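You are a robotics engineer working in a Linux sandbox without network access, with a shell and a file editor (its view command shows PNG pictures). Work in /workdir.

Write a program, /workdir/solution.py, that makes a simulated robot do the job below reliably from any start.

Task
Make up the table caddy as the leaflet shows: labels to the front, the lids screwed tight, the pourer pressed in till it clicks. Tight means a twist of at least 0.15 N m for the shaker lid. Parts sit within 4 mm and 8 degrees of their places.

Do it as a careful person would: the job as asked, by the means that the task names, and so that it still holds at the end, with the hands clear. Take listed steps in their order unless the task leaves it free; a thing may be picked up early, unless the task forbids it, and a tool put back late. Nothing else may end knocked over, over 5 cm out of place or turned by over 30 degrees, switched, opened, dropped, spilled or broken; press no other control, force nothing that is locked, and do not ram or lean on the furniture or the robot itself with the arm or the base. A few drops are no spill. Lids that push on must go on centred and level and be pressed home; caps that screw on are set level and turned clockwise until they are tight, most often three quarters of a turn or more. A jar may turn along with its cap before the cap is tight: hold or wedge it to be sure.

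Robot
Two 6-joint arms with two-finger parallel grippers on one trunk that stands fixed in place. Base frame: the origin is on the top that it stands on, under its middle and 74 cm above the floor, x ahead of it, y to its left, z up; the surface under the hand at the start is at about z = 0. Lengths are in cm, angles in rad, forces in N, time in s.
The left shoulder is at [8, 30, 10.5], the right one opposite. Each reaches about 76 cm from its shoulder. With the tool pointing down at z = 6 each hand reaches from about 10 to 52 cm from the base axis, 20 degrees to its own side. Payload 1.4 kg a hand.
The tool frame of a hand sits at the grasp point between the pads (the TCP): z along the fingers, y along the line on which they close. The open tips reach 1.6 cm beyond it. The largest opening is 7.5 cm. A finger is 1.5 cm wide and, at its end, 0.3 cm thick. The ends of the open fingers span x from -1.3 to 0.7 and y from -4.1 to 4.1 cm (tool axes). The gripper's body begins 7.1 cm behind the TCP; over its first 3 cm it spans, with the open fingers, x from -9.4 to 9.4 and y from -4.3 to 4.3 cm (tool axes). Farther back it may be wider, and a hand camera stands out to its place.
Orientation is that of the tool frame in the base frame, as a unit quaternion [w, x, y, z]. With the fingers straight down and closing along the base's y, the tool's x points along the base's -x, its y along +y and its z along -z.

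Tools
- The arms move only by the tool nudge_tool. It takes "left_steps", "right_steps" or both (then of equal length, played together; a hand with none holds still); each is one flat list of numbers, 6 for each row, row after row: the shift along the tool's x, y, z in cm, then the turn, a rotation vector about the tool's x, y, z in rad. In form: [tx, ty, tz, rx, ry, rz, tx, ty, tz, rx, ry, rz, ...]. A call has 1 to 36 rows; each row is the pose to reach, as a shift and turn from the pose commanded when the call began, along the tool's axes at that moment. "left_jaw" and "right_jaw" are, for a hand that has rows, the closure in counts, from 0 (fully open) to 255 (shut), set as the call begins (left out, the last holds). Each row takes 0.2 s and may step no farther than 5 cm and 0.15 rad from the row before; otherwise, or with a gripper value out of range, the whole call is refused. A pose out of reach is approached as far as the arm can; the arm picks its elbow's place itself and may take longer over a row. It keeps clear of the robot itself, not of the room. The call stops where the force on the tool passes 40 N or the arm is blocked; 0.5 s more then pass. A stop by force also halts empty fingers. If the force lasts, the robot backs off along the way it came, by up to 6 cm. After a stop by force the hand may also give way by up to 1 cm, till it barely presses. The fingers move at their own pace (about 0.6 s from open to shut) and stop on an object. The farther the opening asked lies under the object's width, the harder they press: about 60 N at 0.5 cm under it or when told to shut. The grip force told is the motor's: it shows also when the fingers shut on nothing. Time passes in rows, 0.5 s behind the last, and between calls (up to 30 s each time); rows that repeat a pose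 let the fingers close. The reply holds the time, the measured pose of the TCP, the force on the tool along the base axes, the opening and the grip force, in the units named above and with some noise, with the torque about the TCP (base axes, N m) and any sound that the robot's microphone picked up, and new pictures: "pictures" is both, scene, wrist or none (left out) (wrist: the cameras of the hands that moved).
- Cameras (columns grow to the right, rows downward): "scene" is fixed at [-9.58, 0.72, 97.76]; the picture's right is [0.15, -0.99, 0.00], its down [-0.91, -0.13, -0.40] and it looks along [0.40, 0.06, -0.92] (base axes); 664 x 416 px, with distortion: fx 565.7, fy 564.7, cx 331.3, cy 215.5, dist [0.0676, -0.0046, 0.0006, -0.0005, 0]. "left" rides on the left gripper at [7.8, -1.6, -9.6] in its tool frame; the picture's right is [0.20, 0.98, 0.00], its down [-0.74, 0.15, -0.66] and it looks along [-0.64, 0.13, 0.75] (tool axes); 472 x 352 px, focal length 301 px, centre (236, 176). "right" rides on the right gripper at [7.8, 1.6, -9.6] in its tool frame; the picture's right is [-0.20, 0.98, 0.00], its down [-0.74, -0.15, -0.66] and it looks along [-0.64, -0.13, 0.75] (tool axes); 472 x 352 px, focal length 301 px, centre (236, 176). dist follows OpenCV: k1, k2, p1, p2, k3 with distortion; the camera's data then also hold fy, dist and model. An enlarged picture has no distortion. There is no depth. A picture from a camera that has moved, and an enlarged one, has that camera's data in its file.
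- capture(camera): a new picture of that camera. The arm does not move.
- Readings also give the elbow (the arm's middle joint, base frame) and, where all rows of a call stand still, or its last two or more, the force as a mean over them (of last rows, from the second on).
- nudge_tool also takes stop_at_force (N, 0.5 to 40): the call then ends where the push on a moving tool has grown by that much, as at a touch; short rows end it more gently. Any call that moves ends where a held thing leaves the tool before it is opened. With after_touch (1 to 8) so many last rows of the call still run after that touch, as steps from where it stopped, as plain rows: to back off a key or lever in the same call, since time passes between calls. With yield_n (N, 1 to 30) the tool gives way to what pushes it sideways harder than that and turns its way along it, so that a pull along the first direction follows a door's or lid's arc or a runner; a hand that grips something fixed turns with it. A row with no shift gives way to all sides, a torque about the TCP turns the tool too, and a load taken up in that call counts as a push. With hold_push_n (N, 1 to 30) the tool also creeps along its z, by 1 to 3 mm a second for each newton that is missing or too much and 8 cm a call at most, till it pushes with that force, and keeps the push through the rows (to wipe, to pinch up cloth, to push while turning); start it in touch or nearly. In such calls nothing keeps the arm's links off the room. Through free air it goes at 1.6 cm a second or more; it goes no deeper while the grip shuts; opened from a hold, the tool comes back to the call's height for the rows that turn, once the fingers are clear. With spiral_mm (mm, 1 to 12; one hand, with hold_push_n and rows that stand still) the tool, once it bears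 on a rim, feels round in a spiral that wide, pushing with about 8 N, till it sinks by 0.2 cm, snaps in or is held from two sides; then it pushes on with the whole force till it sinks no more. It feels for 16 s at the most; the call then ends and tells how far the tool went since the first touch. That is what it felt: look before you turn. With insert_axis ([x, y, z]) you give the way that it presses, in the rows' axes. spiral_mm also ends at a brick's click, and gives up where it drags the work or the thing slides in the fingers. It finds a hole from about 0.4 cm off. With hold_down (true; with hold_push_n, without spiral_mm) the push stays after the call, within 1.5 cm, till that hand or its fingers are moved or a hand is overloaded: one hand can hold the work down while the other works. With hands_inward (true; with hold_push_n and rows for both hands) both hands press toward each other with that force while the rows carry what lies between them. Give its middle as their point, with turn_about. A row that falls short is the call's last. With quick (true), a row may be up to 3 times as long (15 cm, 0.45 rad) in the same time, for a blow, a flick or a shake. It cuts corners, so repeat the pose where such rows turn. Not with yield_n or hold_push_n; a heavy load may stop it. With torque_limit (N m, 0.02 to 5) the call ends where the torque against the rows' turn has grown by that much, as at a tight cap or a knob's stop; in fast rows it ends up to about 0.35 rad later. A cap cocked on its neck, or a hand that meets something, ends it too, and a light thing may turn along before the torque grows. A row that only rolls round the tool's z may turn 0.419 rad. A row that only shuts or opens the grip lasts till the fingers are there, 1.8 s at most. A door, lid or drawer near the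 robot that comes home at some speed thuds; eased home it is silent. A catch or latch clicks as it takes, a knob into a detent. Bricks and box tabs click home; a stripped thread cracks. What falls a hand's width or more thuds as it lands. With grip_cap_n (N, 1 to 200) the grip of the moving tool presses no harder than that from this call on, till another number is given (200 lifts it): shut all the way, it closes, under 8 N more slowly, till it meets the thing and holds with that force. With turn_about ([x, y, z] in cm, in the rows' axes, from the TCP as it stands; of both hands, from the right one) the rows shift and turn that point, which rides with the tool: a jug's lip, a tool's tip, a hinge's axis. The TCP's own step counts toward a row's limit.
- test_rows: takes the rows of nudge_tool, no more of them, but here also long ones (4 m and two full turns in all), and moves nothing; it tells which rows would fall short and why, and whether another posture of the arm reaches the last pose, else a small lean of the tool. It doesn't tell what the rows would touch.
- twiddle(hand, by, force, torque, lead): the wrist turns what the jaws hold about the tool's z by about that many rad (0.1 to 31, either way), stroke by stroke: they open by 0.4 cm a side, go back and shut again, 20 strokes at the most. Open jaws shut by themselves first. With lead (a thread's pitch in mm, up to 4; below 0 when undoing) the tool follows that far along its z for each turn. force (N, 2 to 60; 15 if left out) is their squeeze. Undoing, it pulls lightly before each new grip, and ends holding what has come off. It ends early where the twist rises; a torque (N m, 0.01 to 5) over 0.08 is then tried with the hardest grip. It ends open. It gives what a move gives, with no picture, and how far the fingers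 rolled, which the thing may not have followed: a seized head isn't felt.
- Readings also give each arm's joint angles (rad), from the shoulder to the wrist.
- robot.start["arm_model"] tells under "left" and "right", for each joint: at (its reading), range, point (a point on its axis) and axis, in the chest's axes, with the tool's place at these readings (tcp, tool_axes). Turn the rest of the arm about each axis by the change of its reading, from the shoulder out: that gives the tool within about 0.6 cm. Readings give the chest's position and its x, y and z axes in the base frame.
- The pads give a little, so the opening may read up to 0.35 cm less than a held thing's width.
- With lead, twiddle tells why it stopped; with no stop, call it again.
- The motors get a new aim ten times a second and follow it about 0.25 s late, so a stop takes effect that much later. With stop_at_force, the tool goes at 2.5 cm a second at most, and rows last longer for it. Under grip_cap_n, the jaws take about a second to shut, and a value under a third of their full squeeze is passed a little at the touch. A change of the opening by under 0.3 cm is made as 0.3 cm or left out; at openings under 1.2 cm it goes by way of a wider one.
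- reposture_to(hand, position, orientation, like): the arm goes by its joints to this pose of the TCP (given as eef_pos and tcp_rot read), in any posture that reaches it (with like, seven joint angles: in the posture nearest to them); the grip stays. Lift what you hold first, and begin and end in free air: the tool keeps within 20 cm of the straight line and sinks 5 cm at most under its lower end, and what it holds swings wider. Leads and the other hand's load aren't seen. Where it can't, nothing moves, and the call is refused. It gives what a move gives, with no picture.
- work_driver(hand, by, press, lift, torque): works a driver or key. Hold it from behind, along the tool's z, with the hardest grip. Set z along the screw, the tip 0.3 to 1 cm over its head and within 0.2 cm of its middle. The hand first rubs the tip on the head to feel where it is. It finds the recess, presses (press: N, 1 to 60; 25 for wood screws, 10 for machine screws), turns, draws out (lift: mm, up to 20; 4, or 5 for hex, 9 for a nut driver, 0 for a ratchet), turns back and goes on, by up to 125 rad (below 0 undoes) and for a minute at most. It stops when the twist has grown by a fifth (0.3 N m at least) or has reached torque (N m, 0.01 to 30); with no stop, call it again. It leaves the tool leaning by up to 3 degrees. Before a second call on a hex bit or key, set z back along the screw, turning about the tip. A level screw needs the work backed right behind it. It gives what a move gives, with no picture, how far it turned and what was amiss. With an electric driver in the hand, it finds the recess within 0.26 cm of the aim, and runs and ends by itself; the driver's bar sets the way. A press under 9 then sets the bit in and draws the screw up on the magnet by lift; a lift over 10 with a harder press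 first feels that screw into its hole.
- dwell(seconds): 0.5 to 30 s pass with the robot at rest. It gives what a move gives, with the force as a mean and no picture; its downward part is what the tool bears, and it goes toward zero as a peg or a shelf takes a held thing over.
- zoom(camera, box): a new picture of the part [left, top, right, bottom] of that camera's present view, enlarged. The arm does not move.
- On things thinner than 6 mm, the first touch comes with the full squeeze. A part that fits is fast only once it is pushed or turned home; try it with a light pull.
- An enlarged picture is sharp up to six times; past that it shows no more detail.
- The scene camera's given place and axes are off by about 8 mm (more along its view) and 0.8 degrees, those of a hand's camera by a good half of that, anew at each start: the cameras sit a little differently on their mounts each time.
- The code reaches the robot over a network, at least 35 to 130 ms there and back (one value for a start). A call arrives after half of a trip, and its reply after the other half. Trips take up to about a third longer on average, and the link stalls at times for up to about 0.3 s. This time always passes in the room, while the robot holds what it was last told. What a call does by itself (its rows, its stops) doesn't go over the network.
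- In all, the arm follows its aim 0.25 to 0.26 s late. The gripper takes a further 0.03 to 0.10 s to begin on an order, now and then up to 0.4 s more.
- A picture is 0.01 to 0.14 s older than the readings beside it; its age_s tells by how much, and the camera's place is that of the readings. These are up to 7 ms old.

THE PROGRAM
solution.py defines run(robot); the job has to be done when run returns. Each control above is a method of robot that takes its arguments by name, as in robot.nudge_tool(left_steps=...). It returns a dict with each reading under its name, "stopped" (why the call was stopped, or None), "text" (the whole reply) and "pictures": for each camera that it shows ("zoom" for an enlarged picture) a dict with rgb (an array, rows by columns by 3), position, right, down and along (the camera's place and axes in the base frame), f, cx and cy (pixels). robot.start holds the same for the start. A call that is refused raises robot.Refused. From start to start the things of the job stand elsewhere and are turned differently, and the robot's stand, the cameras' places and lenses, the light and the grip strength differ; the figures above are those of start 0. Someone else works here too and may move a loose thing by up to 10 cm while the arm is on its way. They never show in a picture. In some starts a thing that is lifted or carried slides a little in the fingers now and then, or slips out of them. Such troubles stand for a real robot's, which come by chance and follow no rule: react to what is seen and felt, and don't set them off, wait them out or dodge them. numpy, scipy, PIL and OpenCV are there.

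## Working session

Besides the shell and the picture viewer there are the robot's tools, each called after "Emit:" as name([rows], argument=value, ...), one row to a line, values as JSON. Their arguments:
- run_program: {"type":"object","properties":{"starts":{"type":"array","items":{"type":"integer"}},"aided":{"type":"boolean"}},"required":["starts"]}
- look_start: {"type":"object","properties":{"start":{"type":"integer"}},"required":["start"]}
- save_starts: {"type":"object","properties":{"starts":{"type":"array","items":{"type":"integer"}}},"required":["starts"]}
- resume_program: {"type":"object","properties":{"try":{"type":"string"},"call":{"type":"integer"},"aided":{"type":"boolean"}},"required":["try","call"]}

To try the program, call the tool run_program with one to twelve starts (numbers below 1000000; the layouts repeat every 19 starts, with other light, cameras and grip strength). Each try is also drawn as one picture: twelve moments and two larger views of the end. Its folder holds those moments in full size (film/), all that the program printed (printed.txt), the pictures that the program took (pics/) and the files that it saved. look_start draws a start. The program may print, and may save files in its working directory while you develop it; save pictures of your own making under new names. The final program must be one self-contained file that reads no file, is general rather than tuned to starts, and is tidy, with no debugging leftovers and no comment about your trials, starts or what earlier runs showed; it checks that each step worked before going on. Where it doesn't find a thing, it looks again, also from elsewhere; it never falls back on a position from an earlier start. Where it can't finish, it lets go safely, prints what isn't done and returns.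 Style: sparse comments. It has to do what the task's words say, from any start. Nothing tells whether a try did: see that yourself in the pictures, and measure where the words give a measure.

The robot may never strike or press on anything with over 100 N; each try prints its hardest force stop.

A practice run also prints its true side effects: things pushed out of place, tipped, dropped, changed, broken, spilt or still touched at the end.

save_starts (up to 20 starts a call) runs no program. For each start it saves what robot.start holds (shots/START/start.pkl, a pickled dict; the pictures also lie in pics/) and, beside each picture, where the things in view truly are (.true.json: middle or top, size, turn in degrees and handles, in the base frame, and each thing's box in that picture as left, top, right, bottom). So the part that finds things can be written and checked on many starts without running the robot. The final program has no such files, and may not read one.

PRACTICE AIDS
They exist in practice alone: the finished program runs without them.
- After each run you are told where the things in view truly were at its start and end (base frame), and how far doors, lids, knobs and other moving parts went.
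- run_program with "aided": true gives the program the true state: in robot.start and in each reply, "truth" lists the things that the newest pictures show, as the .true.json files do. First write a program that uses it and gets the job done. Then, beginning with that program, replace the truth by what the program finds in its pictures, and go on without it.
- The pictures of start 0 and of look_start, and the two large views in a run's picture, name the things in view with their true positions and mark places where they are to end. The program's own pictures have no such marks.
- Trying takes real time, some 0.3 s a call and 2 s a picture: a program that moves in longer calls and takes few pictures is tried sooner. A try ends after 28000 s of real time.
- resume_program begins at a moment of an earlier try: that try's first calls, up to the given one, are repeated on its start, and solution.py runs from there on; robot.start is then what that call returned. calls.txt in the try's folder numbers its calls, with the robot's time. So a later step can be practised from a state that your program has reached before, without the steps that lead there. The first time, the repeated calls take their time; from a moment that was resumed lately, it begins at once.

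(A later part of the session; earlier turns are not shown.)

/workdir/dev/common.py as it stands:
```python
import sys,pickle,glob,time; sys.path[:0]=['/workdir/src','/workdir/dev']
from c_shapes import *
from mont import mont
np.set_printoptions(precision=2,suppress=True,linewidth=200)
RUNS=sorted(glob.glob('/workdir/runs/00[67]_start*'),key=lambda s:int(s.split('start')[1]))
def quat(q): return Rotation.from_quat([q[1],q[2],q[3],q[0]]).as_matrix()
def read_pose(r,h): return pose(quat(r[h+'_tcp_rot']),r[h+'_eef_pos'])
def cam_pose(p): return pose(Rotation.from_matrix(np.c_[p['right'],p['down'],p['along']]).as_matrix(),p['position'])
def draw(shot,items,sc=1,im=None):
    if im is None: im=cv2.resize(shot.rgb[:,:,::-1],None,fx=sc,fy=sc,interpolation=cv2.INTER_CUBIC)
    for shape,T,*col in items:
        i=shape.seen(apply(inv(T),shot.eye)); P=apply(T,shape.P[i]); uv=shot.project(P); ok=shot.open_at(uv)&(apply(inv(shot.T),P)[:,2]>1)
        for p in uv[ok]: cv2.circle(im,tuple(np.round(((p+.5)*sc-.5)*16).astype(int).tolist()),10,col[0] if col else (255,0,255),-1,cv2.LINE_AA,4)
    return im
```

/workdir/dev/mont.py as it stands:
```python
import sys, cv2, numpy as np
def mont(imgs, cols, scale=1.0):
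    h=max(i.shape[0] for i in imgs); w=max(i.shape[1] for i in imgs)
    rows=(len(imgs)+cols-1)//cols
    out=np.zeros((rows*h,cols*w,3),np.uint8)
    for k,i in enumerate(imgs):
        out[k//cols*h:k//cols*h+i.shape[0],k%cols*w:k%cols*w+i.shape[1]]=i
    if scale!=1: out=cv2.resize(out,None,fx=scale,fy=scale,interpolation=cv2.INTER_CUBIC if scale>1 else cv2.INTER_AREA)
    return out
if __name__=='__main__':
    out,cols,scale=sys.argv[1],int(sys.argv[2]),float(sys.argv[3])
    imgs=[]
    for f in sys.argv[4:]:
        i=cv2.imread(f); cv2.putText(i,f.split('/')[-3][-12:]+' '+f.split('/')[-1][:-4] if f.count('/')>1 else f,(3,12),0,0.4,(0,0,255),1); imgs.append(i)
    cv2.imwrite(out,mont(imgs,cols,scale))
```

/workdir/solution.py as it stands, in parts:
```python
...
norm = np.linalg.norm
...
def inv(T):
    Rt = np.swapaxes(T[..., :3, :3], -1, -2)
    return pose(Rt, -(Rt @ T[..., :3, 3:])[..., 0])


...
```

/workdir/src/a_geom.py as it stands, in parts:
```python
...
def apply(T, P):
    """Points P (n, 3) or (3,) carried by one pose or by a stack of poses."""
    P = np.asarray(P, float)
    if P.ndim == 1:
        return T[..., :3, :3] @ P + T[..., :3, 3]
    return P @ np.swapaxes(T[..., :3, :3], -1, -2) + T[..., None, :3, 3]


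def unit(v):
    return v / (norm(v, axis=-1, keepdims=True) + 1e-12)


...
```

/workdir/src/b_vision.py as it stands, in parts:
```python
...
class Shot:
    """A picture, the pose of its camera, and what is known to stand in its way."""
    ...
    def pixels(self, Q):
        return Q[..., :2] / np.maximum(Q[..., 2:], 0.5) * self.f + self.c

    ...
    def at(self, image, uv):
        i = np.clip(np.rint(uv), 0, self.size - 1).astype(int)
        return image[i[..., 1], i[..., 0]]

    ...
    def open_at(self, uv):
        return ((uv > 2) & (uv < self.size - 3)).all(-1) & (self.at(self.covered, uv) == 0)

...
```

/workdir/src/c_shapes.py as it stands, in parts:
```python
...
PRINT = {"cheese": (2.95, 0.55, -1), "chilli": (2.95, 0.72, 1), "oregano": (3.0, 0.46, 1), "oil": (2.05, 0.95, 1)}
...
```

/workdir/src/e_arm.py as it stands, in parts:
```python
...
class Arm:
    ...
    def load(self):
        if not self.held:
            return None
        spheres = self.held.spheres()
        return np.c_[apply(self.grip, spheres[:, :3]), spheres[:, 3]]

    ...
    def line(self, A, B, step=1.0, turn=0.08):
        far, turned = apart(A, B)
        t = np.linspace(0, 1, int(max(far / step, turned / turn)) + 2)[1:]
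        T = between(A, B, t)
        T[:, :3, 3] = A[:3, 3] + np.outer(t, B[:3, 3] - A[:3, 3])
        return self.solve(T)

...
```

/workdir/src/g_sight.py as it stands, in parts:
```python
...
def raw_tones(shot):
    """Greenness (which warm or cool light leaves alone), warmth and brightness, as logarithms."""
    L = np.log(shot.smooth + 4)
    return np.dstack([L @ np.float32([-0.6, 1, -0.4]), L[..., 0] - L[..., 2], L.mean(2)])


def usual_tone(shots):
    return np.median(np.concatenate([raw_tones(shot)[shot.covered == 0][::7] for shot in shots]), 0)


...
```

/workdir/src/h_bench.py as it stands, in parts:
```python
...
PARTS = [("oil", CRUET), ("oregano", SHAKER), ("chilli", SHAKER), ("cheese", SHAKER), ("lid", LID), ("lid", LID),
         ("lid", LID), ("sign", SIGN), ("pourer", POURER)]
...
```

Emit:
run_program(starts=[28,33,35,36], aided=true)

```text
start 28: the program ran to its end; ended at 1537 s after 718 calls; force stops 0; side effects: none; picture: runs/028_start28/film.png
truly, at the start (base frame, cm): cheese shaker middle [40.8, 27.6, 4.9], turned -71.0 degrees; chilli shaker middle [55.7, 39.5, 2.3], turned 67.0 degrees; oregano shaker middle [46.4, -15.8, 4.9], turned -94.0 degrees; oil cruet middle [37.8, -12.4, 7.1], turned -149.0 degrees; table number sign middle [36.2, -20.0, 8.4], turned -90.0 degrees; shaker lid middle [31.3, 29.1, 1.7], turned -104.0 degrees; shaker lid middle [30.0, 43.2, 1.7], turned 47.0 degrees; shaker lid middle [28.0, -13.4, 1.7], turned 52.0 degrees; oil pourer middle [29.2, -24.5, 4.1], turned -90.0 degrees; white parts board middle [36.7, 36.0, 0.4], turned -90.0 degrees; sign rest middle [36.2, -20.0, 2.6], turned -90.0 degrees; grey parts board middle [36.7, -20.0, 1.1], turned -90.0 degrees;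 napkin middle [36.2, -47.1, 1.6], its own corners [[40.2, -50.3, 0.1], [35.0, -56.2, 1.6], [25.8, -44.1, 0.1], [46.0, -34.5, 0.1]], 34% lying open; table caddy middle [37.7, 8.0, 2.5], turned -90.0 degrees; caddy leaflet middle [62.5, 8.4, 13.3], turned -91.0 degrees
truly, at the end (base frame, cm): cheese shaker middle [36.3, 19.8, 5.1], turned -91.0 degrees; chilli shaker middle [36.2, 11.9, 5.1], turned -92.0 degrees; oregano shaker middle [36.3, 4.2, 5.1], turned -90.0 degrees; oil cruet middle [36.2, -3.6, 7.3], turned -91.0 degrees; table number sign middle [41.1, 8.0, 8.1], turned -90.0 degrees; shaker lid middle [36.3, 19.8, 8.9], turned -11.0 degrees; shaker lid middle [36.3, 4.2, 8.9], turned 46.0 degrees; shaker lid middle [36.2, 11.9, 8.9], turned -165.0 degrees; oil pourer middle [36.2, -3.6, 15.4], turned -2.0 degrees; table caddy middle [37.7, 8.0, 2.5], turned -90.0 degrees; caddy leaflet middle [62.5, 8.4, 13.3], turned -91.0 degrees; sign rest middle [36.1, -20.0, 2.6], turned -90.0 degrees; grey parts board middle [36.7, -20.0, 1.1], turned -90.0 degrees; white parts board middle [36.7, 36.0, 0.4], turned -90.0 degrees
trouble: 'Kind' object has no attribute 'skin'
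trouble: 'Kind' object has no attribute 'skin'
trouble: 'Kind' object has no attribute 'skin'
trouble: 'Kind' object has no attribute 'skin'
trouble: 'Kind' object has no attribute 'skin'
trouble: 'Kind' object has no attribute 'skin'
not done: sign in its slot
calls 719 cpu 140 MB 846

start 33: the program ran to its end; ended at 1233 s after 553 calls; force stops 0; side effects: none; picture: runs/028_start33/film.png
truly, at the start (base frame, cm): cheese shaker middle [48.2, 44.3, 4.9], turned 115.0 degrees; chilli shaker middle [40.1, 50.7, 4.9], turned 140.0 degrees; oregano shaker middle [43.1, -2.3, 4.9], turned -54.0 degrees; oil cruet middle [40.7, -17.8, 7.1], turned -68.0 degrees; table number sign middle [36.2, -10.0, 8.4], turned -90.0 degrees; shaker lid middle [30.7, 41.8, 1.7], turned -90.0 degrees; shaker lid middle [30.7, 50.2, 1.7], turned -90.0 degrees; shaker lid middle [28.7, -5.5, 1.7], turned -90.0 degrees; oil pourer middle [29.2, -14.5, 4.1], turned -90.0 degrees; napkin middle [36.2, -37.1, 1.6], its own corners [[40.2, -40.3, 0.1], [35.0, -46.2, 1.6], [25.8, -34.1, 0.1], [46.0, -24.5, 0.1]], 34% lying open; sign rest middle [36.2, -10.0, 2.6], turned -90.0 degrees; grey parts board middle [36.7, -10.0, 1.1], turned -90.0 degrees; white parts board middle [36.7, 46.0, 0.4], turned -90.0 degrees; table caddy middle [37.7, 18.0, 2.5], turned -90.0 degrees
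truly, at the end (base frame, cm): cheese shaker middle [36.4, 29.7, 5.1], turned -90.0 degrees; chilli shaker middle [36.2, 22.0, 5.1], turned -90.0 degrees; oregano shaker middle [24.0, 8.0, 4.1], turned -72.0 degrees; oil cruet middle [40.7, -17.8, 7.1], turned -68.0 degrees; table number sign middle [36.2, -10.0, 8.4], turned -90.0 degrees; shaker lid middle [30.7, 41.8, 1.7], turned -90.0 degrees; shaker lid middle [30.7, 50.2, 1.7], turned -90.0 degrees; shaker lid middle [28.7, -5.5, 1.7], turned -90.0 degrees; oil pourer middle [29.2, -14.5, 4.1], turned -90.0 degrees; napkin middle [36.2, -37.1, 1.6], its own corners [[40.2, -40.3, 0.1], [35.0, -46.2, 1.6], [25.8, -34.1, 0.1], [46.0, -24.5, 0.1]], 34% lying open; sign rest middle [36.2, -10.0, 2.6], turned -90.0 degrees; grey parts board middle [36.7, -10.0, 1.1], turned -90.0 degrees; white parts board middle [36.7, 46.0, 0.4], turned -90.0 degrees
trouble: the oregano cannot be made out in the fingers
trouble: the oregano cannot be made out in the fingers
trouble: the oregano is not to be found
trouble: the oregano is not to be found
trouble: the oregano is not to be found
trouble: the oregano is not to be found
not done: oregano shaker in its pocket; lid tight on the cheese shaker; lid tight on the chilli shaker; lid tight on the oregano shaker; cruet in its pocket; pourer pressed in; sign in its slot
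calls 554 cpu 175 MB 876

start 35: the program ran to its end; ended at 1722 s after 807 calls; force stops 0; side effects: none; picture: runs/028_start35/film.png
truly, at the start (base frame, cm): cheese shaker middle [43.0, 44.2, 4.9], turned -60.0 degrees; chilli shaker middle [37.4, 34.5, 4.9], turned -173.0 degrees; oregano shaker middle [37.7, -8.1, 4.9], turned 91.0 degrees; oil cruet middle [45.3, -13.1, 7.1], turned -177.0 degrees; table number sign middle [36.0, -15.0, 8.4], turned -91.0 degrees; shaker lid middle [30.7, 36.8, 1.7], turned -90.0 degrees; shaker lid middle [30.7, 45.2, 1.7], turned -90.0 degrees; shaker lid middle [28.6, -10.3, 1.7], turned -91.0 degrees; oil pourer middle [28.9, -19.3, 4.1], turned -91.0 degrees; white parts board middle [36.7, 41.0, 0.4], turned -90.0 degrees; napkin middle [36.2, -42.1, 1.6], its own corners [[40.2, -45.3, 0.1], [35.0, -51.2, 1.6], [25.8, -39.1, 0.1], [46.0, -29.5, 0.1]], 34% lying open; sign rest middle [36.0, -15.0, 2.6], turned -91.0 degrees; grey parts board middle [36.5, -15.0, 1.1], turned -91.0 degrees; table caddy middle [37.7, 13.0, 2.5], turned -90.0 degrees; caddy leaflet middle [63.2, 13.0, 13.3], turned -90.0 degrees
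truly, at the end (base frame, cm): cheese shaker middle [36.2, 24.6, 5.1], turned -91.0 degrees; chilli shaker middle [36.3, 16.9, 5.1], turned -91.0 degrees; oregano shaker middle [36.3, 9.2, 5.1], turned -91.0 degrees; oil cruet middle [36.4, 1.2, 7.3], turned -90.0 degrees; table number sign middle [41.2, 13.1, 8.1], turned -90.0 degrees; shaker lid middle [36.2, 24.6, 8.9], turned 28.0 degrees; shaker lid middle [36.3, 9.2, 8.9], turned -1.0 degrees; shaker lid middle [36.3, 16.9, 8.9], turned 64.0 degrees; oil pourer middle [36.4, 1.2, 15.4], turned 14.0 degrees; table caddy middle [37.7, 13.0, 2.5], turned -90.0 degrees; napkin middle [36.2, -42.1, 1.6], its own corners [[40.2, -45.3, 0.1], [35.0, -51.2, 1.6], [25.8, -39.1, 0.1], [46.0, -29.5, 0.1]], 34% lying open; caddy leaflet middle [63.2, 13.0, 13.3], turned -90.0 degrees; white parts board middle [36.7, 41.0, 0.4], turned -90.0 degrees; sign rest middle [36.0, -15.0, 2.6], turned -91.0 degrees; grey parts board middle [36.5, -15.0, 1.1], turned -91.0 degrees
trouble: the oregano cannot be made out in the fingers
trouble: the oregano cannot be made out in the fingers
trouble: the oregano cannot be made out in the fingers
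trouble: the oregano cannot be made out in the fingers
trouble: the lid is no longer where it was
trouble: 'Kind' object has no attribute 'skin'
trouble: 'Kind' object has no attribute 'skin'
trouble: 'Kind' object has no attribute 'skin'
trouble: 'Kind' object has no attribute 'skin'
trouble: 'Kind' object has no attribute 'skin'
trouble: 'Kind' object has no attribute 'skin'
not done: sign in its slot
calls 808 cpu 162 MB 809

start 36: the program ran to its end; ended at 1522 s after 735 calls; force stops 0; side effects: none; picture: runs/028_start36/film.png
truly, at the start (base frame, cm): cheese shaker middle [46.9, 26.9, 4.9], turned 90.0 degrees; chilli shaker middle [41.3, 34.8, 4.9], turned -70.0 degrees; oregano shaker middle [46.2, -26.8, 4.9], turned 15.0 degrees; oil cruet middle [42.5, -37.7, 7.1], turned 98.0 degrees; table number sign middle [36.2, -30.0, 8.4], turned -90.0 degrees; shaker lid middle [28.6, 20.9, 1.7], turned -168.0 degrees; shaker lid middle [30.0, 30.3, 1.7], turned -89.0 degrees; shaker lid middle [28.7, -25.5, 1.7], turned -90.0 degrees; oil pourer middle [29.2, -31.6, 2.0], turned -123.0 degrees; sign rest middle [36.2, -30.0, 2.6], turned -90.0 degrees; grey parts board middle [36.7, -30.0, 1.1], turned -90.0 degrees; white parts board middle [36.1, 26.2, 0.4], turned -89.0 degrees; napkin middle [36.2, -57.1, 1.6], its own corners [[40.2, -60.3, 0.1], [35.0, -66.2, 1.6], [25.8, -54.1, 0.1], [46.0, -44.5, 0.1]], 34% lying open; table caddy middle [37.7, -2.0, 2.5], turned -90.0 degrees; caddy leaflet middle [62.4, 0.1, 13.3], turned -88.0 degrees
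truly, at the end (base frame, cm): cheese shaker middle [36.3, 9.8, 5.1], turned -91.0 degrees; chilli shaker middle [36.2, 1.8, 5.1], turned -90.0 degrees; oregano shaker middle [36.3, -5.9, 5.1], turned -91.0 degrees; oil cruet middle [36.4, -13.7, 7.3], turned -90.0 degrees; table number sign middle [41.2, -1.9, 8.1], turned -90.0 degrees; shaker lid middle [36.3, 9.8, 8.9], turned -75.0 degrees; shaker lid middle [36.3, -5.9, 8.9], turned -74.0 degrees; shaker lid middle [36.2, 1.8, 8.9], turned -15.0 degrees; oil pourer middle [36.4, -13.7, 15.4], turned 142.0 degrees; table caddy middle [37.7, -2.0, 2.5], turned -90.0 degrees; caddy leaflet middle [62.4, 0.1, 13.3], turned -88.0 degrees; sign rest middle [36.0, -30.0, 2.6], turned -90.0 degrees; grey parts board middle [36.7, -30.0, 1.1], turned -90.0 degrees; white parts board middle [36.1, 26.2, 0.4], turned -89.0 degrees
trouble: the pourer has not clicked in
trouble: 'Kind' object has no attribute 'skin'
trouble: 'Kind' object has no attribute 'skin'
trouble: 'Kind' object has no attribute 'skin'
trouble: 'Kind' object has no attribute 'skin'
trouble: 'Kind' object has no attribute 'skin'
trouble: 'Kind' object has no attribute 'skin'
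not done: sign in its slot
calls 736 cpu 144 MB 857
```

```bash
cd /workdir; awk '/snap 2/{f=1} f' runs/028_start33/lines.txt | cut -c1-200 | head -70; echo ====; awk '/snap 2/{f=1} /snap 3/{f=0} f' runs/028_start35/lines.txt | cut -c1-200 | grep -v "lower\|over" | head -70
```

```text
snap 2 call 191 MB 876
194    measure oregano 1 0.72 0.59 157 0.72 #29 oregano d[ 0.12 -0.13  0.  ] t0/0 y-0
194    marks [ nan  nan  nan 0.13]
197    measure oregano 2 0.75 0.61 314 0.66 #30 oregano d[ 0.05 -0.09  0.  ] t0/0 y-0
197    marks [ nan 0.15 0.91 0.13]
197  leg oregano d[ 0.05 -0.09  0.  ] t0/0 y-0 faced left tilt -30 w4.6 cost 8.4 [24.   6.9  0. ]
200    pregrasp 0.64 0.26 153 [ 0.04  0.08 -0.18] #31 oregano d[ 0.13 -0.03 -0.18] t1/0 y1 faced
209    shut F [-0.1, -1.0, 0.3] Mz 0.04 op 4.55 err [-0.12  0.16 -0.24] 0.5
211    hold 0.54 0.12 93 [-0.06 -0.02 -0.17  0.76 -0.07 -0.39] #32 oregano d[ 0.13 -0.02 -0.21] t2/1 y1 faced
211   check_hold:1786 < lift:1762 < fetch:1918 < pocket:1950 < persist:2123
snap trouble212 call 211 MB 876
213    hold 0.54 0.10 93 [-0.06 -0.02 -0.17  0.75 -0.08 -0.41] #33 oregano d[ 0.16  0.03 -0.26] t2/1 y1 faced
213  put back 0 [43.19 -2.32  0.62] 0.9999421535802389
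217    lower F [1.0, -0.6, -1.9] Mz 0.02 op 4.55 err [-0.03  0.04  0.28] 0.3
218    lower F [-0.4, 0.8, -2.8] Mz 0.02 op 4.55 err [-0.07  0.07  0.02] 0.2
219    lower F [-0.4, -0.9, -0.9] Mz 0.01 op 4.55 err [ 0.   -0.02 -0.13] 0.3
220    lower F [0.2, 0.0, -1.6] Mz -0.02 op 4.55 err [ 0.06 -0.05  0.16] 0.1
221    lower F [0.2, -1.0, -0.6] Mz -0.01 op 4.55 err [-0.11  0.1  -0.01] 0.4
222    lower F [-0.3, -0.3, -1.5] Mz -0.01 op 4.55 err [-0.04  0.09 -0.07] 0.2
223    lower F [-0.4, 0.0, -0.6] Mz 0.02 op 4.55 err [ 0.1  -0.07  0.06] 0.4
224    lower F [2.8, -1.8, -1.5] Mz -0.02 op 4.55 err [-0.11  0.05 -0.19] 0.5
225    lower F [2.5, -1.9, -1.1] Mz 0.01 op 4.55 err [ 0.05 -0.01  0.03] 0.1
226    lower F [1.2, -1.2, 1.1] Mz -0.05 op 4.55 err [ 0.11 -0.05  0.37] 0.6
227    lower F [0.1, -0.7, 5.4] Mz 0.03 op 4.55 err [ 0.11 -0.1   0.73] 0.7
234   caddy at 0.82 365 [-0.22 -0.01 -0.21] #34 caddy d[-0.22 -0.11 -0.44] t0/0 y0
237    measure oregano 1 0.71 0.59 157 0.70 #35 oregano d[ 0.09 -0.08  0.  ] t0/0 y0 faced
239    measure oregano 2 0.70 0.58 313 0.60 #36 oregano d[ 0.07 -0.05  0.  ] t0/0 y0 faced
239  leg oregano d[ 0.07 -0.05  0.  ] t0/0 y0 faced left tilt -30 w4.6 cost 8.6 [24.    6.89  0.  ]
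243    pregrasp 0.63 0.30 146 [-0.03  0.04 -0.21] #37 oregano d[ 0.09 -0.01 -0.21] t1/0 y0 faced
250    shut F [-1.0, 1.0, -0.2] Mz -0.03 op 4.55 err [ 0.09 -0.11 -0.03] 0.4
252    hold 0.52 0.08 103 [ 0.15 -0.02 -0.05  0.4   0.14 -0.24] #38 oregano d[ 0.22 -0.05 -0.19] t1/1 y0 faced
252   check_hold:1786 < lift:1762 < fetch:1918 < pocket:1950 < persist:2123
snap trouble253 call 252 MB 876
254    hold 0.52 0.09 104 [ 0.22 -0.01 -0.04  0.23 -1.84 -0.28] #39 BAD oregano d[ 0.2  -0.04 -0.37] t1/1 y1 faced
254  put back 0 [43.34 -2.61  0.59] 0.9999289256429885
258    lower F [1.3, -1.6, 0.0] Mz 0.04 op 4.55 err [-0.11  0.15 -0.48] 0.5
259    lower F [3.1, -1.7, -1.1] Mz -0.03 op 4.55 err [ 0.04 -0.04  0.13] 0.4
260    lower F [-3.0, 3.6, -1.9] Mz -0.02 op 4.55 err [-0.05 -0.02  0.15] 0.1
261    lower F [1.5, -1.2, -0.1] Mz 0.02 op 4.55 err [0.04 0.01 0.19] 0.2
262    lower F [-0.9, 0.0, -1.8] Mz 0.01 op 4.55 err [-0.09  0.07 -0.1 ] 0.3
263    lower F [-3.6, 2.0, -2.4] Mz 0.01 op 4.55 err [-0.02  0.07 -0.29] 0.2
264    lower F [-1.0, 0.2, -1.3] Mz -0.01 op 4.55 err [-0.05  0.04  0.12] 0.2
265    lower F [0.7, -0.9, 0.0] Mz -0.05 op 4.55 err [ 0.04 -0.13  0.21] 0.3
266    lower F [-0.7, 0.7, -0.9] Mz -0.02 op 4.55 err [-0.01 -0.06  0.02] 0.3
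267    lower F [0.3, -0.4, -0.8] Mz 0.01 op 4.55 err [-0.01  0.11  0.08] 0.3
268    lower F [1.0, -0.4, -1.1] Mz 0.01 op 4.55 err [ 0.18 -0.11  0.48] 0.8
269    lower F [0.8, -0.3, 5.6] Mz -0.02 op 4.55 err [ 0.11 -0.13  0.85] 1.2
276   caddy at 0.79 404 [ 0.06 -0.2   0.3 ] #40 caddy d[-0.16 -0.29  0.08] t1/0 y0
279    measure oregano 1 0.70 0.58 157 0.69 #41 oregano d[ 0.03 -0.05  0.  ] t0/0 y-0 faced
281    measure oregano 2 0.70 0.57 313 0.60 #42 oregano d[ 0.01 -0.04  0.  ] t0/0 y-0 faced
281  leg oregano d[ 0.01 -0.04  0.  ] t0/0 y-0 faced left tilt -30 w4.6 cost 9.0 [24.    7.69  0.  ]
285    pregrasp 0.64 0.31 146 [ 0.01 -0.03 -0.2 ] #43 oregano d[ 0.06 -0.08 -0.2 ] t1/0 y-0 faced
293    shut F [-2.2, 1.6, -0.8] Mz -0.03 op 4.55 err [-0.13 -0.13 -0.14] 0.6
295    hold 0.57 0.17 99 [ 0.23  0.01 -0.05  0.04 -4.89 -0.03] #44 oregano d[ 0.22  0.04 -0.3 ] t4/1 y2 faced
297    hold 0.58 0.26 98 [ 0.01 -0.01 -0.03  0.03 -0.74 -0.14] #45 BAD oregano d[ 0.05 -0.06  0.02] t1/5 y2 faced
297    poise F [1.1, -0.2, -1.8] Mz 0.0 op 4.55 err [0.03 0.13 0.12] 0.7
299    lower F [-0.8, 0.4, -1.0] Mz 0.0 op 4.55 err [ 0.    0.04 -0.03] 0.2
300    lower F [-0.5, 1.6, 3.7] Mz -0.06 op 4.55 err [0.   0.05 0.18] 0.4
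301    lower F [-0.1, 1.2, 7.5] Mz -0.06 op 4.55 err [-0.    0.    0.57] 0.2
306    measure oregano 1 0.65 0.66 154 0.19 #46 oregano d[ 0.09 -0.09  0.  ] t0/0 y0 faced
314    seek oregano 0.71 0.66 471 0.30 [24.  8.  0.] 0.70 0.66 471 0.24 [24.  8.  0.]
316    measure oregano 1 0.65 0.66 157 0.18 #47 oregano d[ 0.16 -0.12  0.  ] t0/0 y0
318    measure oregano 1 0.65 0.66 157 0.19 #48 oregano d[ 0.12 -0.17  0.  ] t0/0 y-0
329    seek oregano 0.71 0.65 471 0.31 [24.  8.  0.] 0.69 0.65 471 0.24 [24.  8.  0.]
332    measure oregano 1 0.64 0.66 157 0.17 #49 oregano d[ 0.16 -0.08  0.  ] t0/0 y-0
334    measure oregano 1 0.64 0.66 157 0.16 #50 oregano d[ 0.13 -0.14  0.  ] t0/0 y-0
346    seek oregano 0.71 0.65 471 0.31 [24.  8.  0.] 0.69 0.65 471 0.24 [24.  8.  0.]
349    measure oregano 1 0.64 0.66 157 0.17 #51 oregano d[ 0.12 -0.15  0.  ] t0/0 y-0
351    measure oregano 1 0.64 0.65 157 0.17 #52 oregano d[ 0.13 -0.16  0.  ] t0/0 y-0
362   seek:1482 < relocate:1545 < inspect:1525 < fetch:1914 < pocket:1950
====
snap 2 call 146 MB 795
149    measure oregano 1 0.76 0.63 157 0.73 #22 oregano d[ 0.04 -0.04  0.  ] t0/0 y1
149    marks [0.23  nan  nan  nan]
151    measure oregano 2 0.80 0.66 313 0.69 #23 oregano d[0.03 0.   0.  ] t0/0 y0
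151    marks [0.45  nan  nan 0.14]
153    measure oregano 3 0.81 0.66 442 0.68 #24 oregano d[ 0.04 -0.02  0.  ] t0/0 y0
153    marks [0.45 0.11  nan 0.14]
153  leg oregano d[ 0.04 -0.02  0.  ] t0/0 y0 faced left tilt -45 w4.6 cost 9.1 [24.   23.95  0.  ]
157    pregrasp 0.62 0.24 147 [-0.05 -0.05 -0.1 ] #25 oregano d[ 0.04 -0.08 -0.1 ] t1/0 y1 faced
165    shut F [0.2, -0.1, 0.6] Mz 0.0 op 4.55 err [ 0.01 -0.01  0.02] 0.1
167    hold 0.49 0.12 97 [ 0.07 -0.04 -0.05  0.06 -0.63  0.06] #26 oregano d[ 0.17 -0.04 -0.02] t1/1 y1 faced
167   check_hold:1786 < lift:1762 < fetch:1918 < pocket:1950 < persist:2123
snap trouble168 call 167 MB 797
169    hold 0.47 0.09 97 [ 0.09 -0.04 -0.07  0.1  -0.71  0.05] #27 oregano d[ 0.16 -0.01 -0.06] t1/1 y1 faced
169  put back 0 [37.69 -8.17  0.7 ] 0.9999409870958076
189   caddy at 0.76 380 [ 0.05 -0.06  0.1 ] #28 caddy d[ 0.13 -0.11 -0.13] t0/0 y-0
192    measure oregano 1 0.77 0.63 157 0.77 #29 oregano d[0.06 0.03 0.  ] t0/0 y0 faced
194    measure oregano 2 0.79 0.65 313 0.71 #30 BAD oregano d[0.05 0.04 0.  ] t0/0 y-90 faced
194  leg oregano d[0.05 0.04 0.  ] t0/0 y0 faced left tilt -45 w4.6 cost 10.0 [24.   23.89  0.  ]
198    pregrasp 0.65 0.23 155 [-0.08 -0.09 -0.12] #31 oregano d[ 0.03 -0.05 -0.12] t1/0 y0 faced
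206    shut F [1.2, -0.9, 0.2] Mz -0.01 op 4.55 err [-0.17  0.09 -0.33] 0.3
208    hold 0.47 0.09 81 [-0.3  -0.04 -0.21  0.1   0.65 -0.09] #32 oregano d[ 0.19 -0.18 -0.06] t2/1 y0 faced
208   check_hold:1786 < lift:1762 < fetch:1918 < pocket:1950 < persist:2123
snap trouble209 call 208 MB 797
210    hold 0.46 0.05 81 [-0.32 -0.06 -0.21 -0.2   0.5   0.18] #33 oregano d[ 0.17 -0.19 -0.07] t1/1 y0 faced
210  put back 0 [37.77 -8.45  0.68] 0.9999211615193695
228   caddy at 0.75 397 [-0.01  0.1   0.12] #34 caddy d[ 0.11 -0.   -0.11] t0/0 y-0
231    measure oregano 1 0.76 0.62 157 0.78 #35 oregano d[ 0.13 -0.04  0.  ] t0/0 y1 faced
233    measure oregano 2 0.79 0.64 313 0.71 #36 BAD oregano d[ 0.11 -0.03  0.  ] t0/0 y-90 faced
233  leg oregano d[ 0.11 -0.03  0.  ] t0/0 y0 faced left tilt -45 w4.6 cost 10.9 [24.   17.99  0.  ]
237    pregrasp 0.64 0.24 143 [-0.07 -0.11 -0.13] #37 oregano d[ 0.09 -0.14 -0.13] t1/0 y1 faced
245    shut F [1.3, -0.6, 0.4] Mz 0.0 op 4.55 err [ 0.13 -0.05  0.05] 0.3
247    hold 0.49 0.10 99 [-0.12 -0.03  0.13 -0.07  1.81  0.06] #38 BAD oregano d[ 0.21 -0.4  -0.03] t2/1 y1 faced
247   check_hold:1786 < lift:1762 < fetch:1918 < pocket:1950 < persist:2123
snap trouble248 call 247 MB 797
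249    hold 0.48 0.07 104 [-0.12 -0.04  0.12 -0.11  1.79  0.13] #39 BAD oregano d[ 0.16 -0.43  0.01] t3/1 y1 faced
249  put back 0 [37.84 -8.74  0.67] 0.9999338896525309
269   caddy at 0.75 376 [-0.02 -0.08  0.05] #40 caddy d[ 0.09 -0.09 -0.17] t0/0 y0
272    measure oregano 1 0.77 0.62 157 0.80 #41 oregano d[0.07 0.04 0.  ] t0/0 y-0 faced
274    measure oregano 2 0.79 0.64 313 0.72 #42 BAD oregano d[0.09 0.03 0.  ] t0/0 y-90 faced
274  leg oregano d[0.09 0.03 0.  ] t0/0 y-0 faced left tilt -30 w4.6 cost 10.5 [24.    2.91  0.  ]
278    pregrasp 0.63 0.36 146 [-0.02 -0.01 -0.14] #43 oregano d[ 0.09  0.01 -0.14] t0/0 y1 faced
284    shut F [1.1, 0.0, 1.2] Mz -0.03 op 4.55 err [-0.07 -0.04 -0.1 ] 0.2
286    hold 0.59 0.29 102 [ 0.08 -0.05 -0.08  0.34  0.01  0.02] #44 oregano d[ 0.11 -0.01 -0.17] t1/0 y1 faced
288    hold 0.53 0.13 108 [-0.03  0.    0.05 -0.02  0.13  0.18] #45 oregano d[0.14 0.02 0.1 ] t1/0 y1 faced
288   check_hold:1786 < poise:1798 < set_down:1847 < fetch:1921 < pocket:1950
snap trouble289 call 288 MB 797
290    hold 0.53 0.12 108 [-0.05  0.01  0.07  0.01  0.22  0.2 ] #46 oregano d[0.25 0.   0.1 ] t1/0 y1 faced
290  put back 12 [24.    2.91  0.  ] 1.0
304   caddy at 0.76 379 [0.07 0.04 0.07] #47 caddy d[ 0.17 -0.05 -0.16] t0/0 y0
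307    measure oregano 1 0.84 0.75 157 0.61 #48 oregano d[0.11 0.04 0.  ] t0/0 y-0 faced
310    measure oregano 2 0.78 0.69 313 0.49 #49 oregano d[0.08 0.   0.  ] t0/0 y-0 faced
310  leg oregano d[0.08 0.   0.  ] t0/0 y-0 faced left tilt 0 w4.6 cost 2.5 final
313    pregrasp 0.70 0.43 156 [-0.03 -0.03 -0.  ] #50 oregano d[ 0.07 -0.03 -0.  ] t0/0 y-0 faced
319    shut F [0.0, 0.1, -0.2] Mz 0.02 op 4.55 err [-0.02 -0.04 -0.03] 0.2
321    hold 0.71 0.55 101 [ 0.05 -0.02 -0.08  0.04 -0.02  0.01] #51 oregano d[ 0.11 -0.08  0.02] t1/1 y-0 faced
323    hold 0.68 0.57 103 [ 0.05 -0.01  0.35 -0.09 -2.88 -0.14] #52 oregano d[ 0.15  0.06 -0.15] t3/4 y1 faced
323    caddy 0.73 254 [-0.08  0.09 -0.08  0.02  0.06 -0.12] #53 caddy d[ 0.1   0.04 -0.31] t0/0 y-0
323    poise F [-0.4, -0.7, -0.4] Mz 0.01 op 4.55 err [-0.1  -0.14 -0.07] 3.1
328    hold 0.70 0.61 103 [-0.01  0.    0.01  0.11 -0.05 -0.01] #54 oregano d[ 0.14  0.01 -0.1 ] t0/1 y1 faced
328    caddy 0.73 258 [-0.18  0.08 -0.08  0.08  0.09 -0.02] #55 caddy d[ 0.    0.03 -0.31] t0/0 y0
328    poise F [-0.2, -0.3, -0.9] Mz 0.01 op 4.55 err [ 0.04  0.06 -0.13] 0.6
347    measure oregano 1 0.59 0.54 114 0.45 #56 oregano d[0.08 0.06 0.  ] t0/0 y-0
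347    marks [0.9   nan  nan 0.17]
350    measure oregano 2 0.71 0.59 235 0.63 #57 BAD oregano d[0.11 0.   0.  ] t0/0 y90 faced
350  pocketed oregano d[0.11 0.   0.  ] t0/0 y-0 faced
```

```bash
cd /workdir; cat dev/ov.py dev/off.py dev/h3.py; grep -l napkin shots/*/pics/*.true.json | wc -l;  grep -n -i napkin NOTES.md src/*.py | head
```

```text
# ov.py RUN scale cols idx.. : overlays of said shots
from common import *
from h_bench import *
KINDS=dict(PARTS,caddy=CADDY,leaflet=LEAFLET,board=BOARD,cup=CUP,rest=REST)
S=pickle.load(open(f'runs/{sys.argv[1]}/shots.pkl','rb')); ims=[]
for k in sys.argv[4:]:
    n,tag,d,fits,_=S[int(k.rstrip('r'))]; s=Shot(d,d['T']); s.covered=d['covered']
    im=draw(s,[] if k.endswith('r') else [(KINDS[n].shape,T) for n,T in fits],float(sys.argv[2])); cv2.putText(im,k+' '+tag[:20],(5,20),0,.6,(255,0,0),2); ims.append(im)
cv2.imwrite('v/a.png',mont(ims,int(sys.argv[3]),1))
# offline state: b=load(run,snap,call)
from common import *
from k_job import *
import builtins; builtins.say=lambda *a,**k:None; builtins.versus=lambda t:''
src=open('/workdir/dev/harness.py').read(); exec(src[:src.index('_run=run')].replace('def say','def _say'))
class R:
    Refused=RuntimeError
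def load(run,snap,call=-1):
    r=R(); r.start=[x[2] for x in pickle.load(open(f'/workdir/runs/{run}/log.pkl','rb'))[:call+1 or None] if 'left_opening' in x[2]][-1]; return restore(Job,r,f'/workdir/runs/{snap}.pkl')
from common import *
from k_job import *
import glob,time
KINDS=dict(PARTS)
class A: pass
def seat(side):
    s=1 if side=='left' else -1
    return pose(Rotation.from_matrix(np.c_[[.2*s,.98,0],[-.74,.15*s,-.66],[-.64,.13*s,.75]]).as_matrix(),(7.8,-1.6*s,-9.6))
rng=np.random.default_rng(int(sys.argv[1]))
def cands(thing,T,shot,tool):
    fits=[track(thing,T,shot,spread(thing,T,tool,0.2,0.06,0.2,0.012,0.05,0.012))]
    for drop in (0.7,2,4):
        S=raised(T,-drop)
        fits.append(track(thing,S,shot,spread(thing,S,tool,0.6,0.06,0.6,0.012,0.15,0.012)))
    return [coloured(thing,f,[shot]) for f in fits]
def gap(th,A,B):
    return norm(apply(A,th.kind.middle)-apply(B,th.kind.middle)), np.degrees(norm(A[:3,2]-B[:3,2]))
for d in sorted(glob.glob('runs/02[34]*'))[int(sys.argv[1])::2]:
    S=pickle.load(open(d+'/shots.pkl','rb'))
    for i,(n,tag,p,fits,truth) in enumerate(S):
        if not tag.startswith('hold') or rng.random()<0.55: continue
        shot=Shot(p,p['T']); shot.covered=p['covered']; shot.arm=A(); shot.arm.tint=p['tint']; shot.screens=[]
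        name,T=fits[0]; th=Thing(name,KINDS[name],T); tool=shot.T@inv(seat(p['side']))
        t=time.time(); f=cands(th,T,shot,tool); m=[merit(x) for x in f]; k=1+np.argmax(m[1:])
        out='%s %d %s near %.2f a%.0f wide %+.2f a%.0f d%.1f/%.0f'%(d[-7:],i,name[:4],m[0],f[0].amount,m[k]-m[0],f[k].amount,*gap(th,T,f[k].T))
        dz,da=rng.uniform(0.5,min(4,th.kind.height/2.5)),rng.normal()*0.12
        P=raised(tool@spin(1,da)@inv(tool)@T,dz)
        f=cands(th,P,shot,tool); m=[merit(x) for x in f]; k=1+np.argmax(m[1:])
        print(out,'| slip %.1f/%.0f near %.2f d%.1f wide %+.2f d%.1f/%.0f'%(dz,57*da,m[0],gap(th,T,f[0].T)[0],m[k]-m[0],*gap(th,T,f[k].T)),'%.1fs'%(time.time()-t),flush=True)
57
```

```bash
cd /workdir; export OMP_NUM_THREADS=1; python dev/ov.py 028_start33 1.2 3 29r 31r 32r 46r 47r 32
```

```text
(no output)
```

View /workdir/v/a.png

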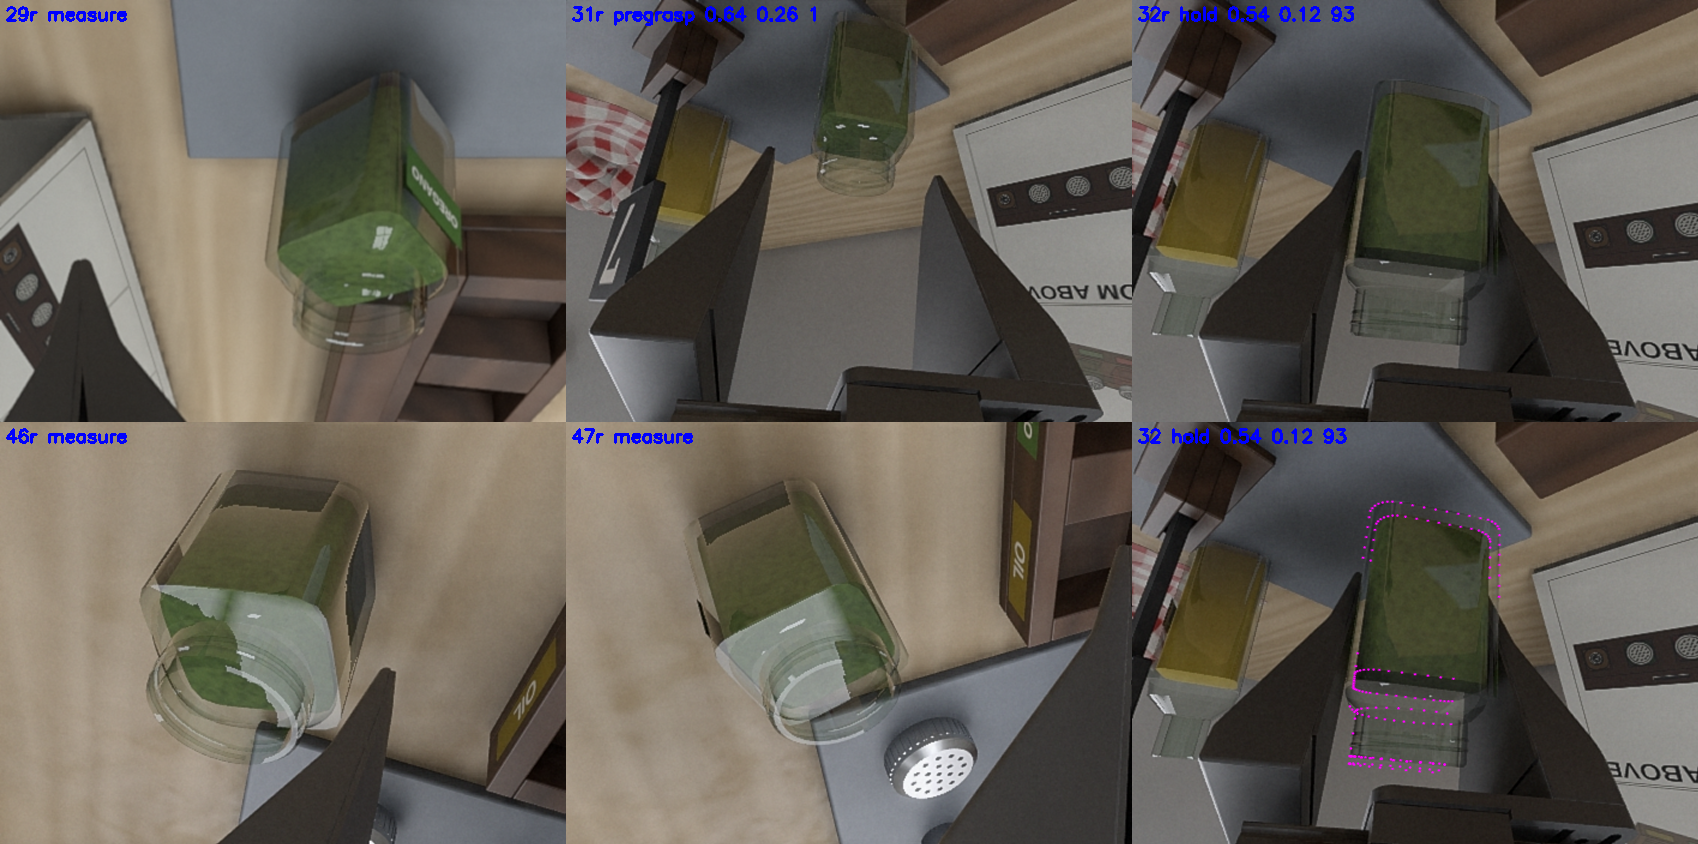

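```bash
cd /workdir; export OMP_NUM_THREADS=1; cat > dev/col1.py <<'EOF'
from common import *
from k_job import *
import glob
KINDS=dict(PARTS)
class A: pass
out=[]
for d in sorted(glob.glob('runs/02[2-8]*')):
    try: S=pickle.load(open(d+'/shots.pkl','rb'))
    except Exception: continue
    for i,(n,tag,p,fits,truth) in enumerate(S):
        if not fits or fits[0][0] not in PRINT or p['tint'] is None: continue
        name,T=fits[0]; kind=KINDS[name]
        ts=[t for t in truth if name in t['name'] and 'pourer' not in t['name']]
        if not ts or norm(apply(T,kind.middle)-ts[0]['centre'])>.7: continue
        shot=Shot(p,p['T']); shot.covered=p['covered']
        tones=raw_tones(shot)-np.r_[p['tint'][:2],usual_tone([shot])[2]]
        M=inv(shot.T)@T; Q=apply(M,kind.skin[:,:3]); N=kind.skin[:,3:]@M[:3,:3].T; uv=shot.pixels(Q)
        area=np.maximum(-(unit(Q)*N).sum(-1),0)*shot.open_at(uv)
        k=area>0
        bg=tones[shot.covered==0][::997]
        out.append((d[5:],i,tag.split()[0],name,shot.at(tones,uv)[k],area[k],bg,p['tint']))
pickle.dump(out,open('v/col.pkl','wb')); print(len(out))
EOF
python dev/col1.py; cat > dev/col2.py <<'EOF'
from common import *
out=pickle.load(open('v/col.pkl','rb'))
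ims=[]
for name in ('oregano','oil','cheese','chilli','bg','bad'):
    if name=='bg': X=np.concatenate([o[6] for o in out]); W=np.ones(len(X))
    elif name=='bad':
        o=[o for o in out if o[3]=='oregano' and o[0][-2:] in('33','35')]; X=np.concatenate([a[4] for a in o]); W=np.concatenate([a[5] for a in o])
    else: X=np.concatenate([o[4] for o in out if o[3]==name]); W=np.concatenate([o[5] for o in out if o[3]==name])
    H=np.histogram2d(X[:,1],X[:,0],(100,100),((-.8,1.7),(-.5,.5)),weights=W)[0]
    im=cv2.applyColorMap(np.uint8(255*(H/H.max())**.4),cv2.COLORMAP_INFERNO); im=cv2.resize(im,(500,500),interpolation=cv2.INTER_NEAREST)
    for g in np.arange(-.4,.5,.1): x=int((g+.5)*500); cv2.line(im,(x,0),(x,500),(90,90,90)); cv2.putText(im,'%.1f'%g,(x,490),0,.35,(255,255,255))
    for w in np.arange(-.6,1.7,.2): y=int((w+.8)*200); cv2.line(im,(0,y),(500,y),(90,90,90)); cv2.putText(im,'%.1f'%w,(0,y),0,.35,(255,255,255))
    cv2.putText(im,name,(40,20),0,.6,(255,255,255)); ims.append(im)
cv2.imwrite('v/a.png',np.vstack([np.hstack(ims[:3]),np.hstack(ims[3:])]))
EOF
python dev/col2.py
```

```text
968
```

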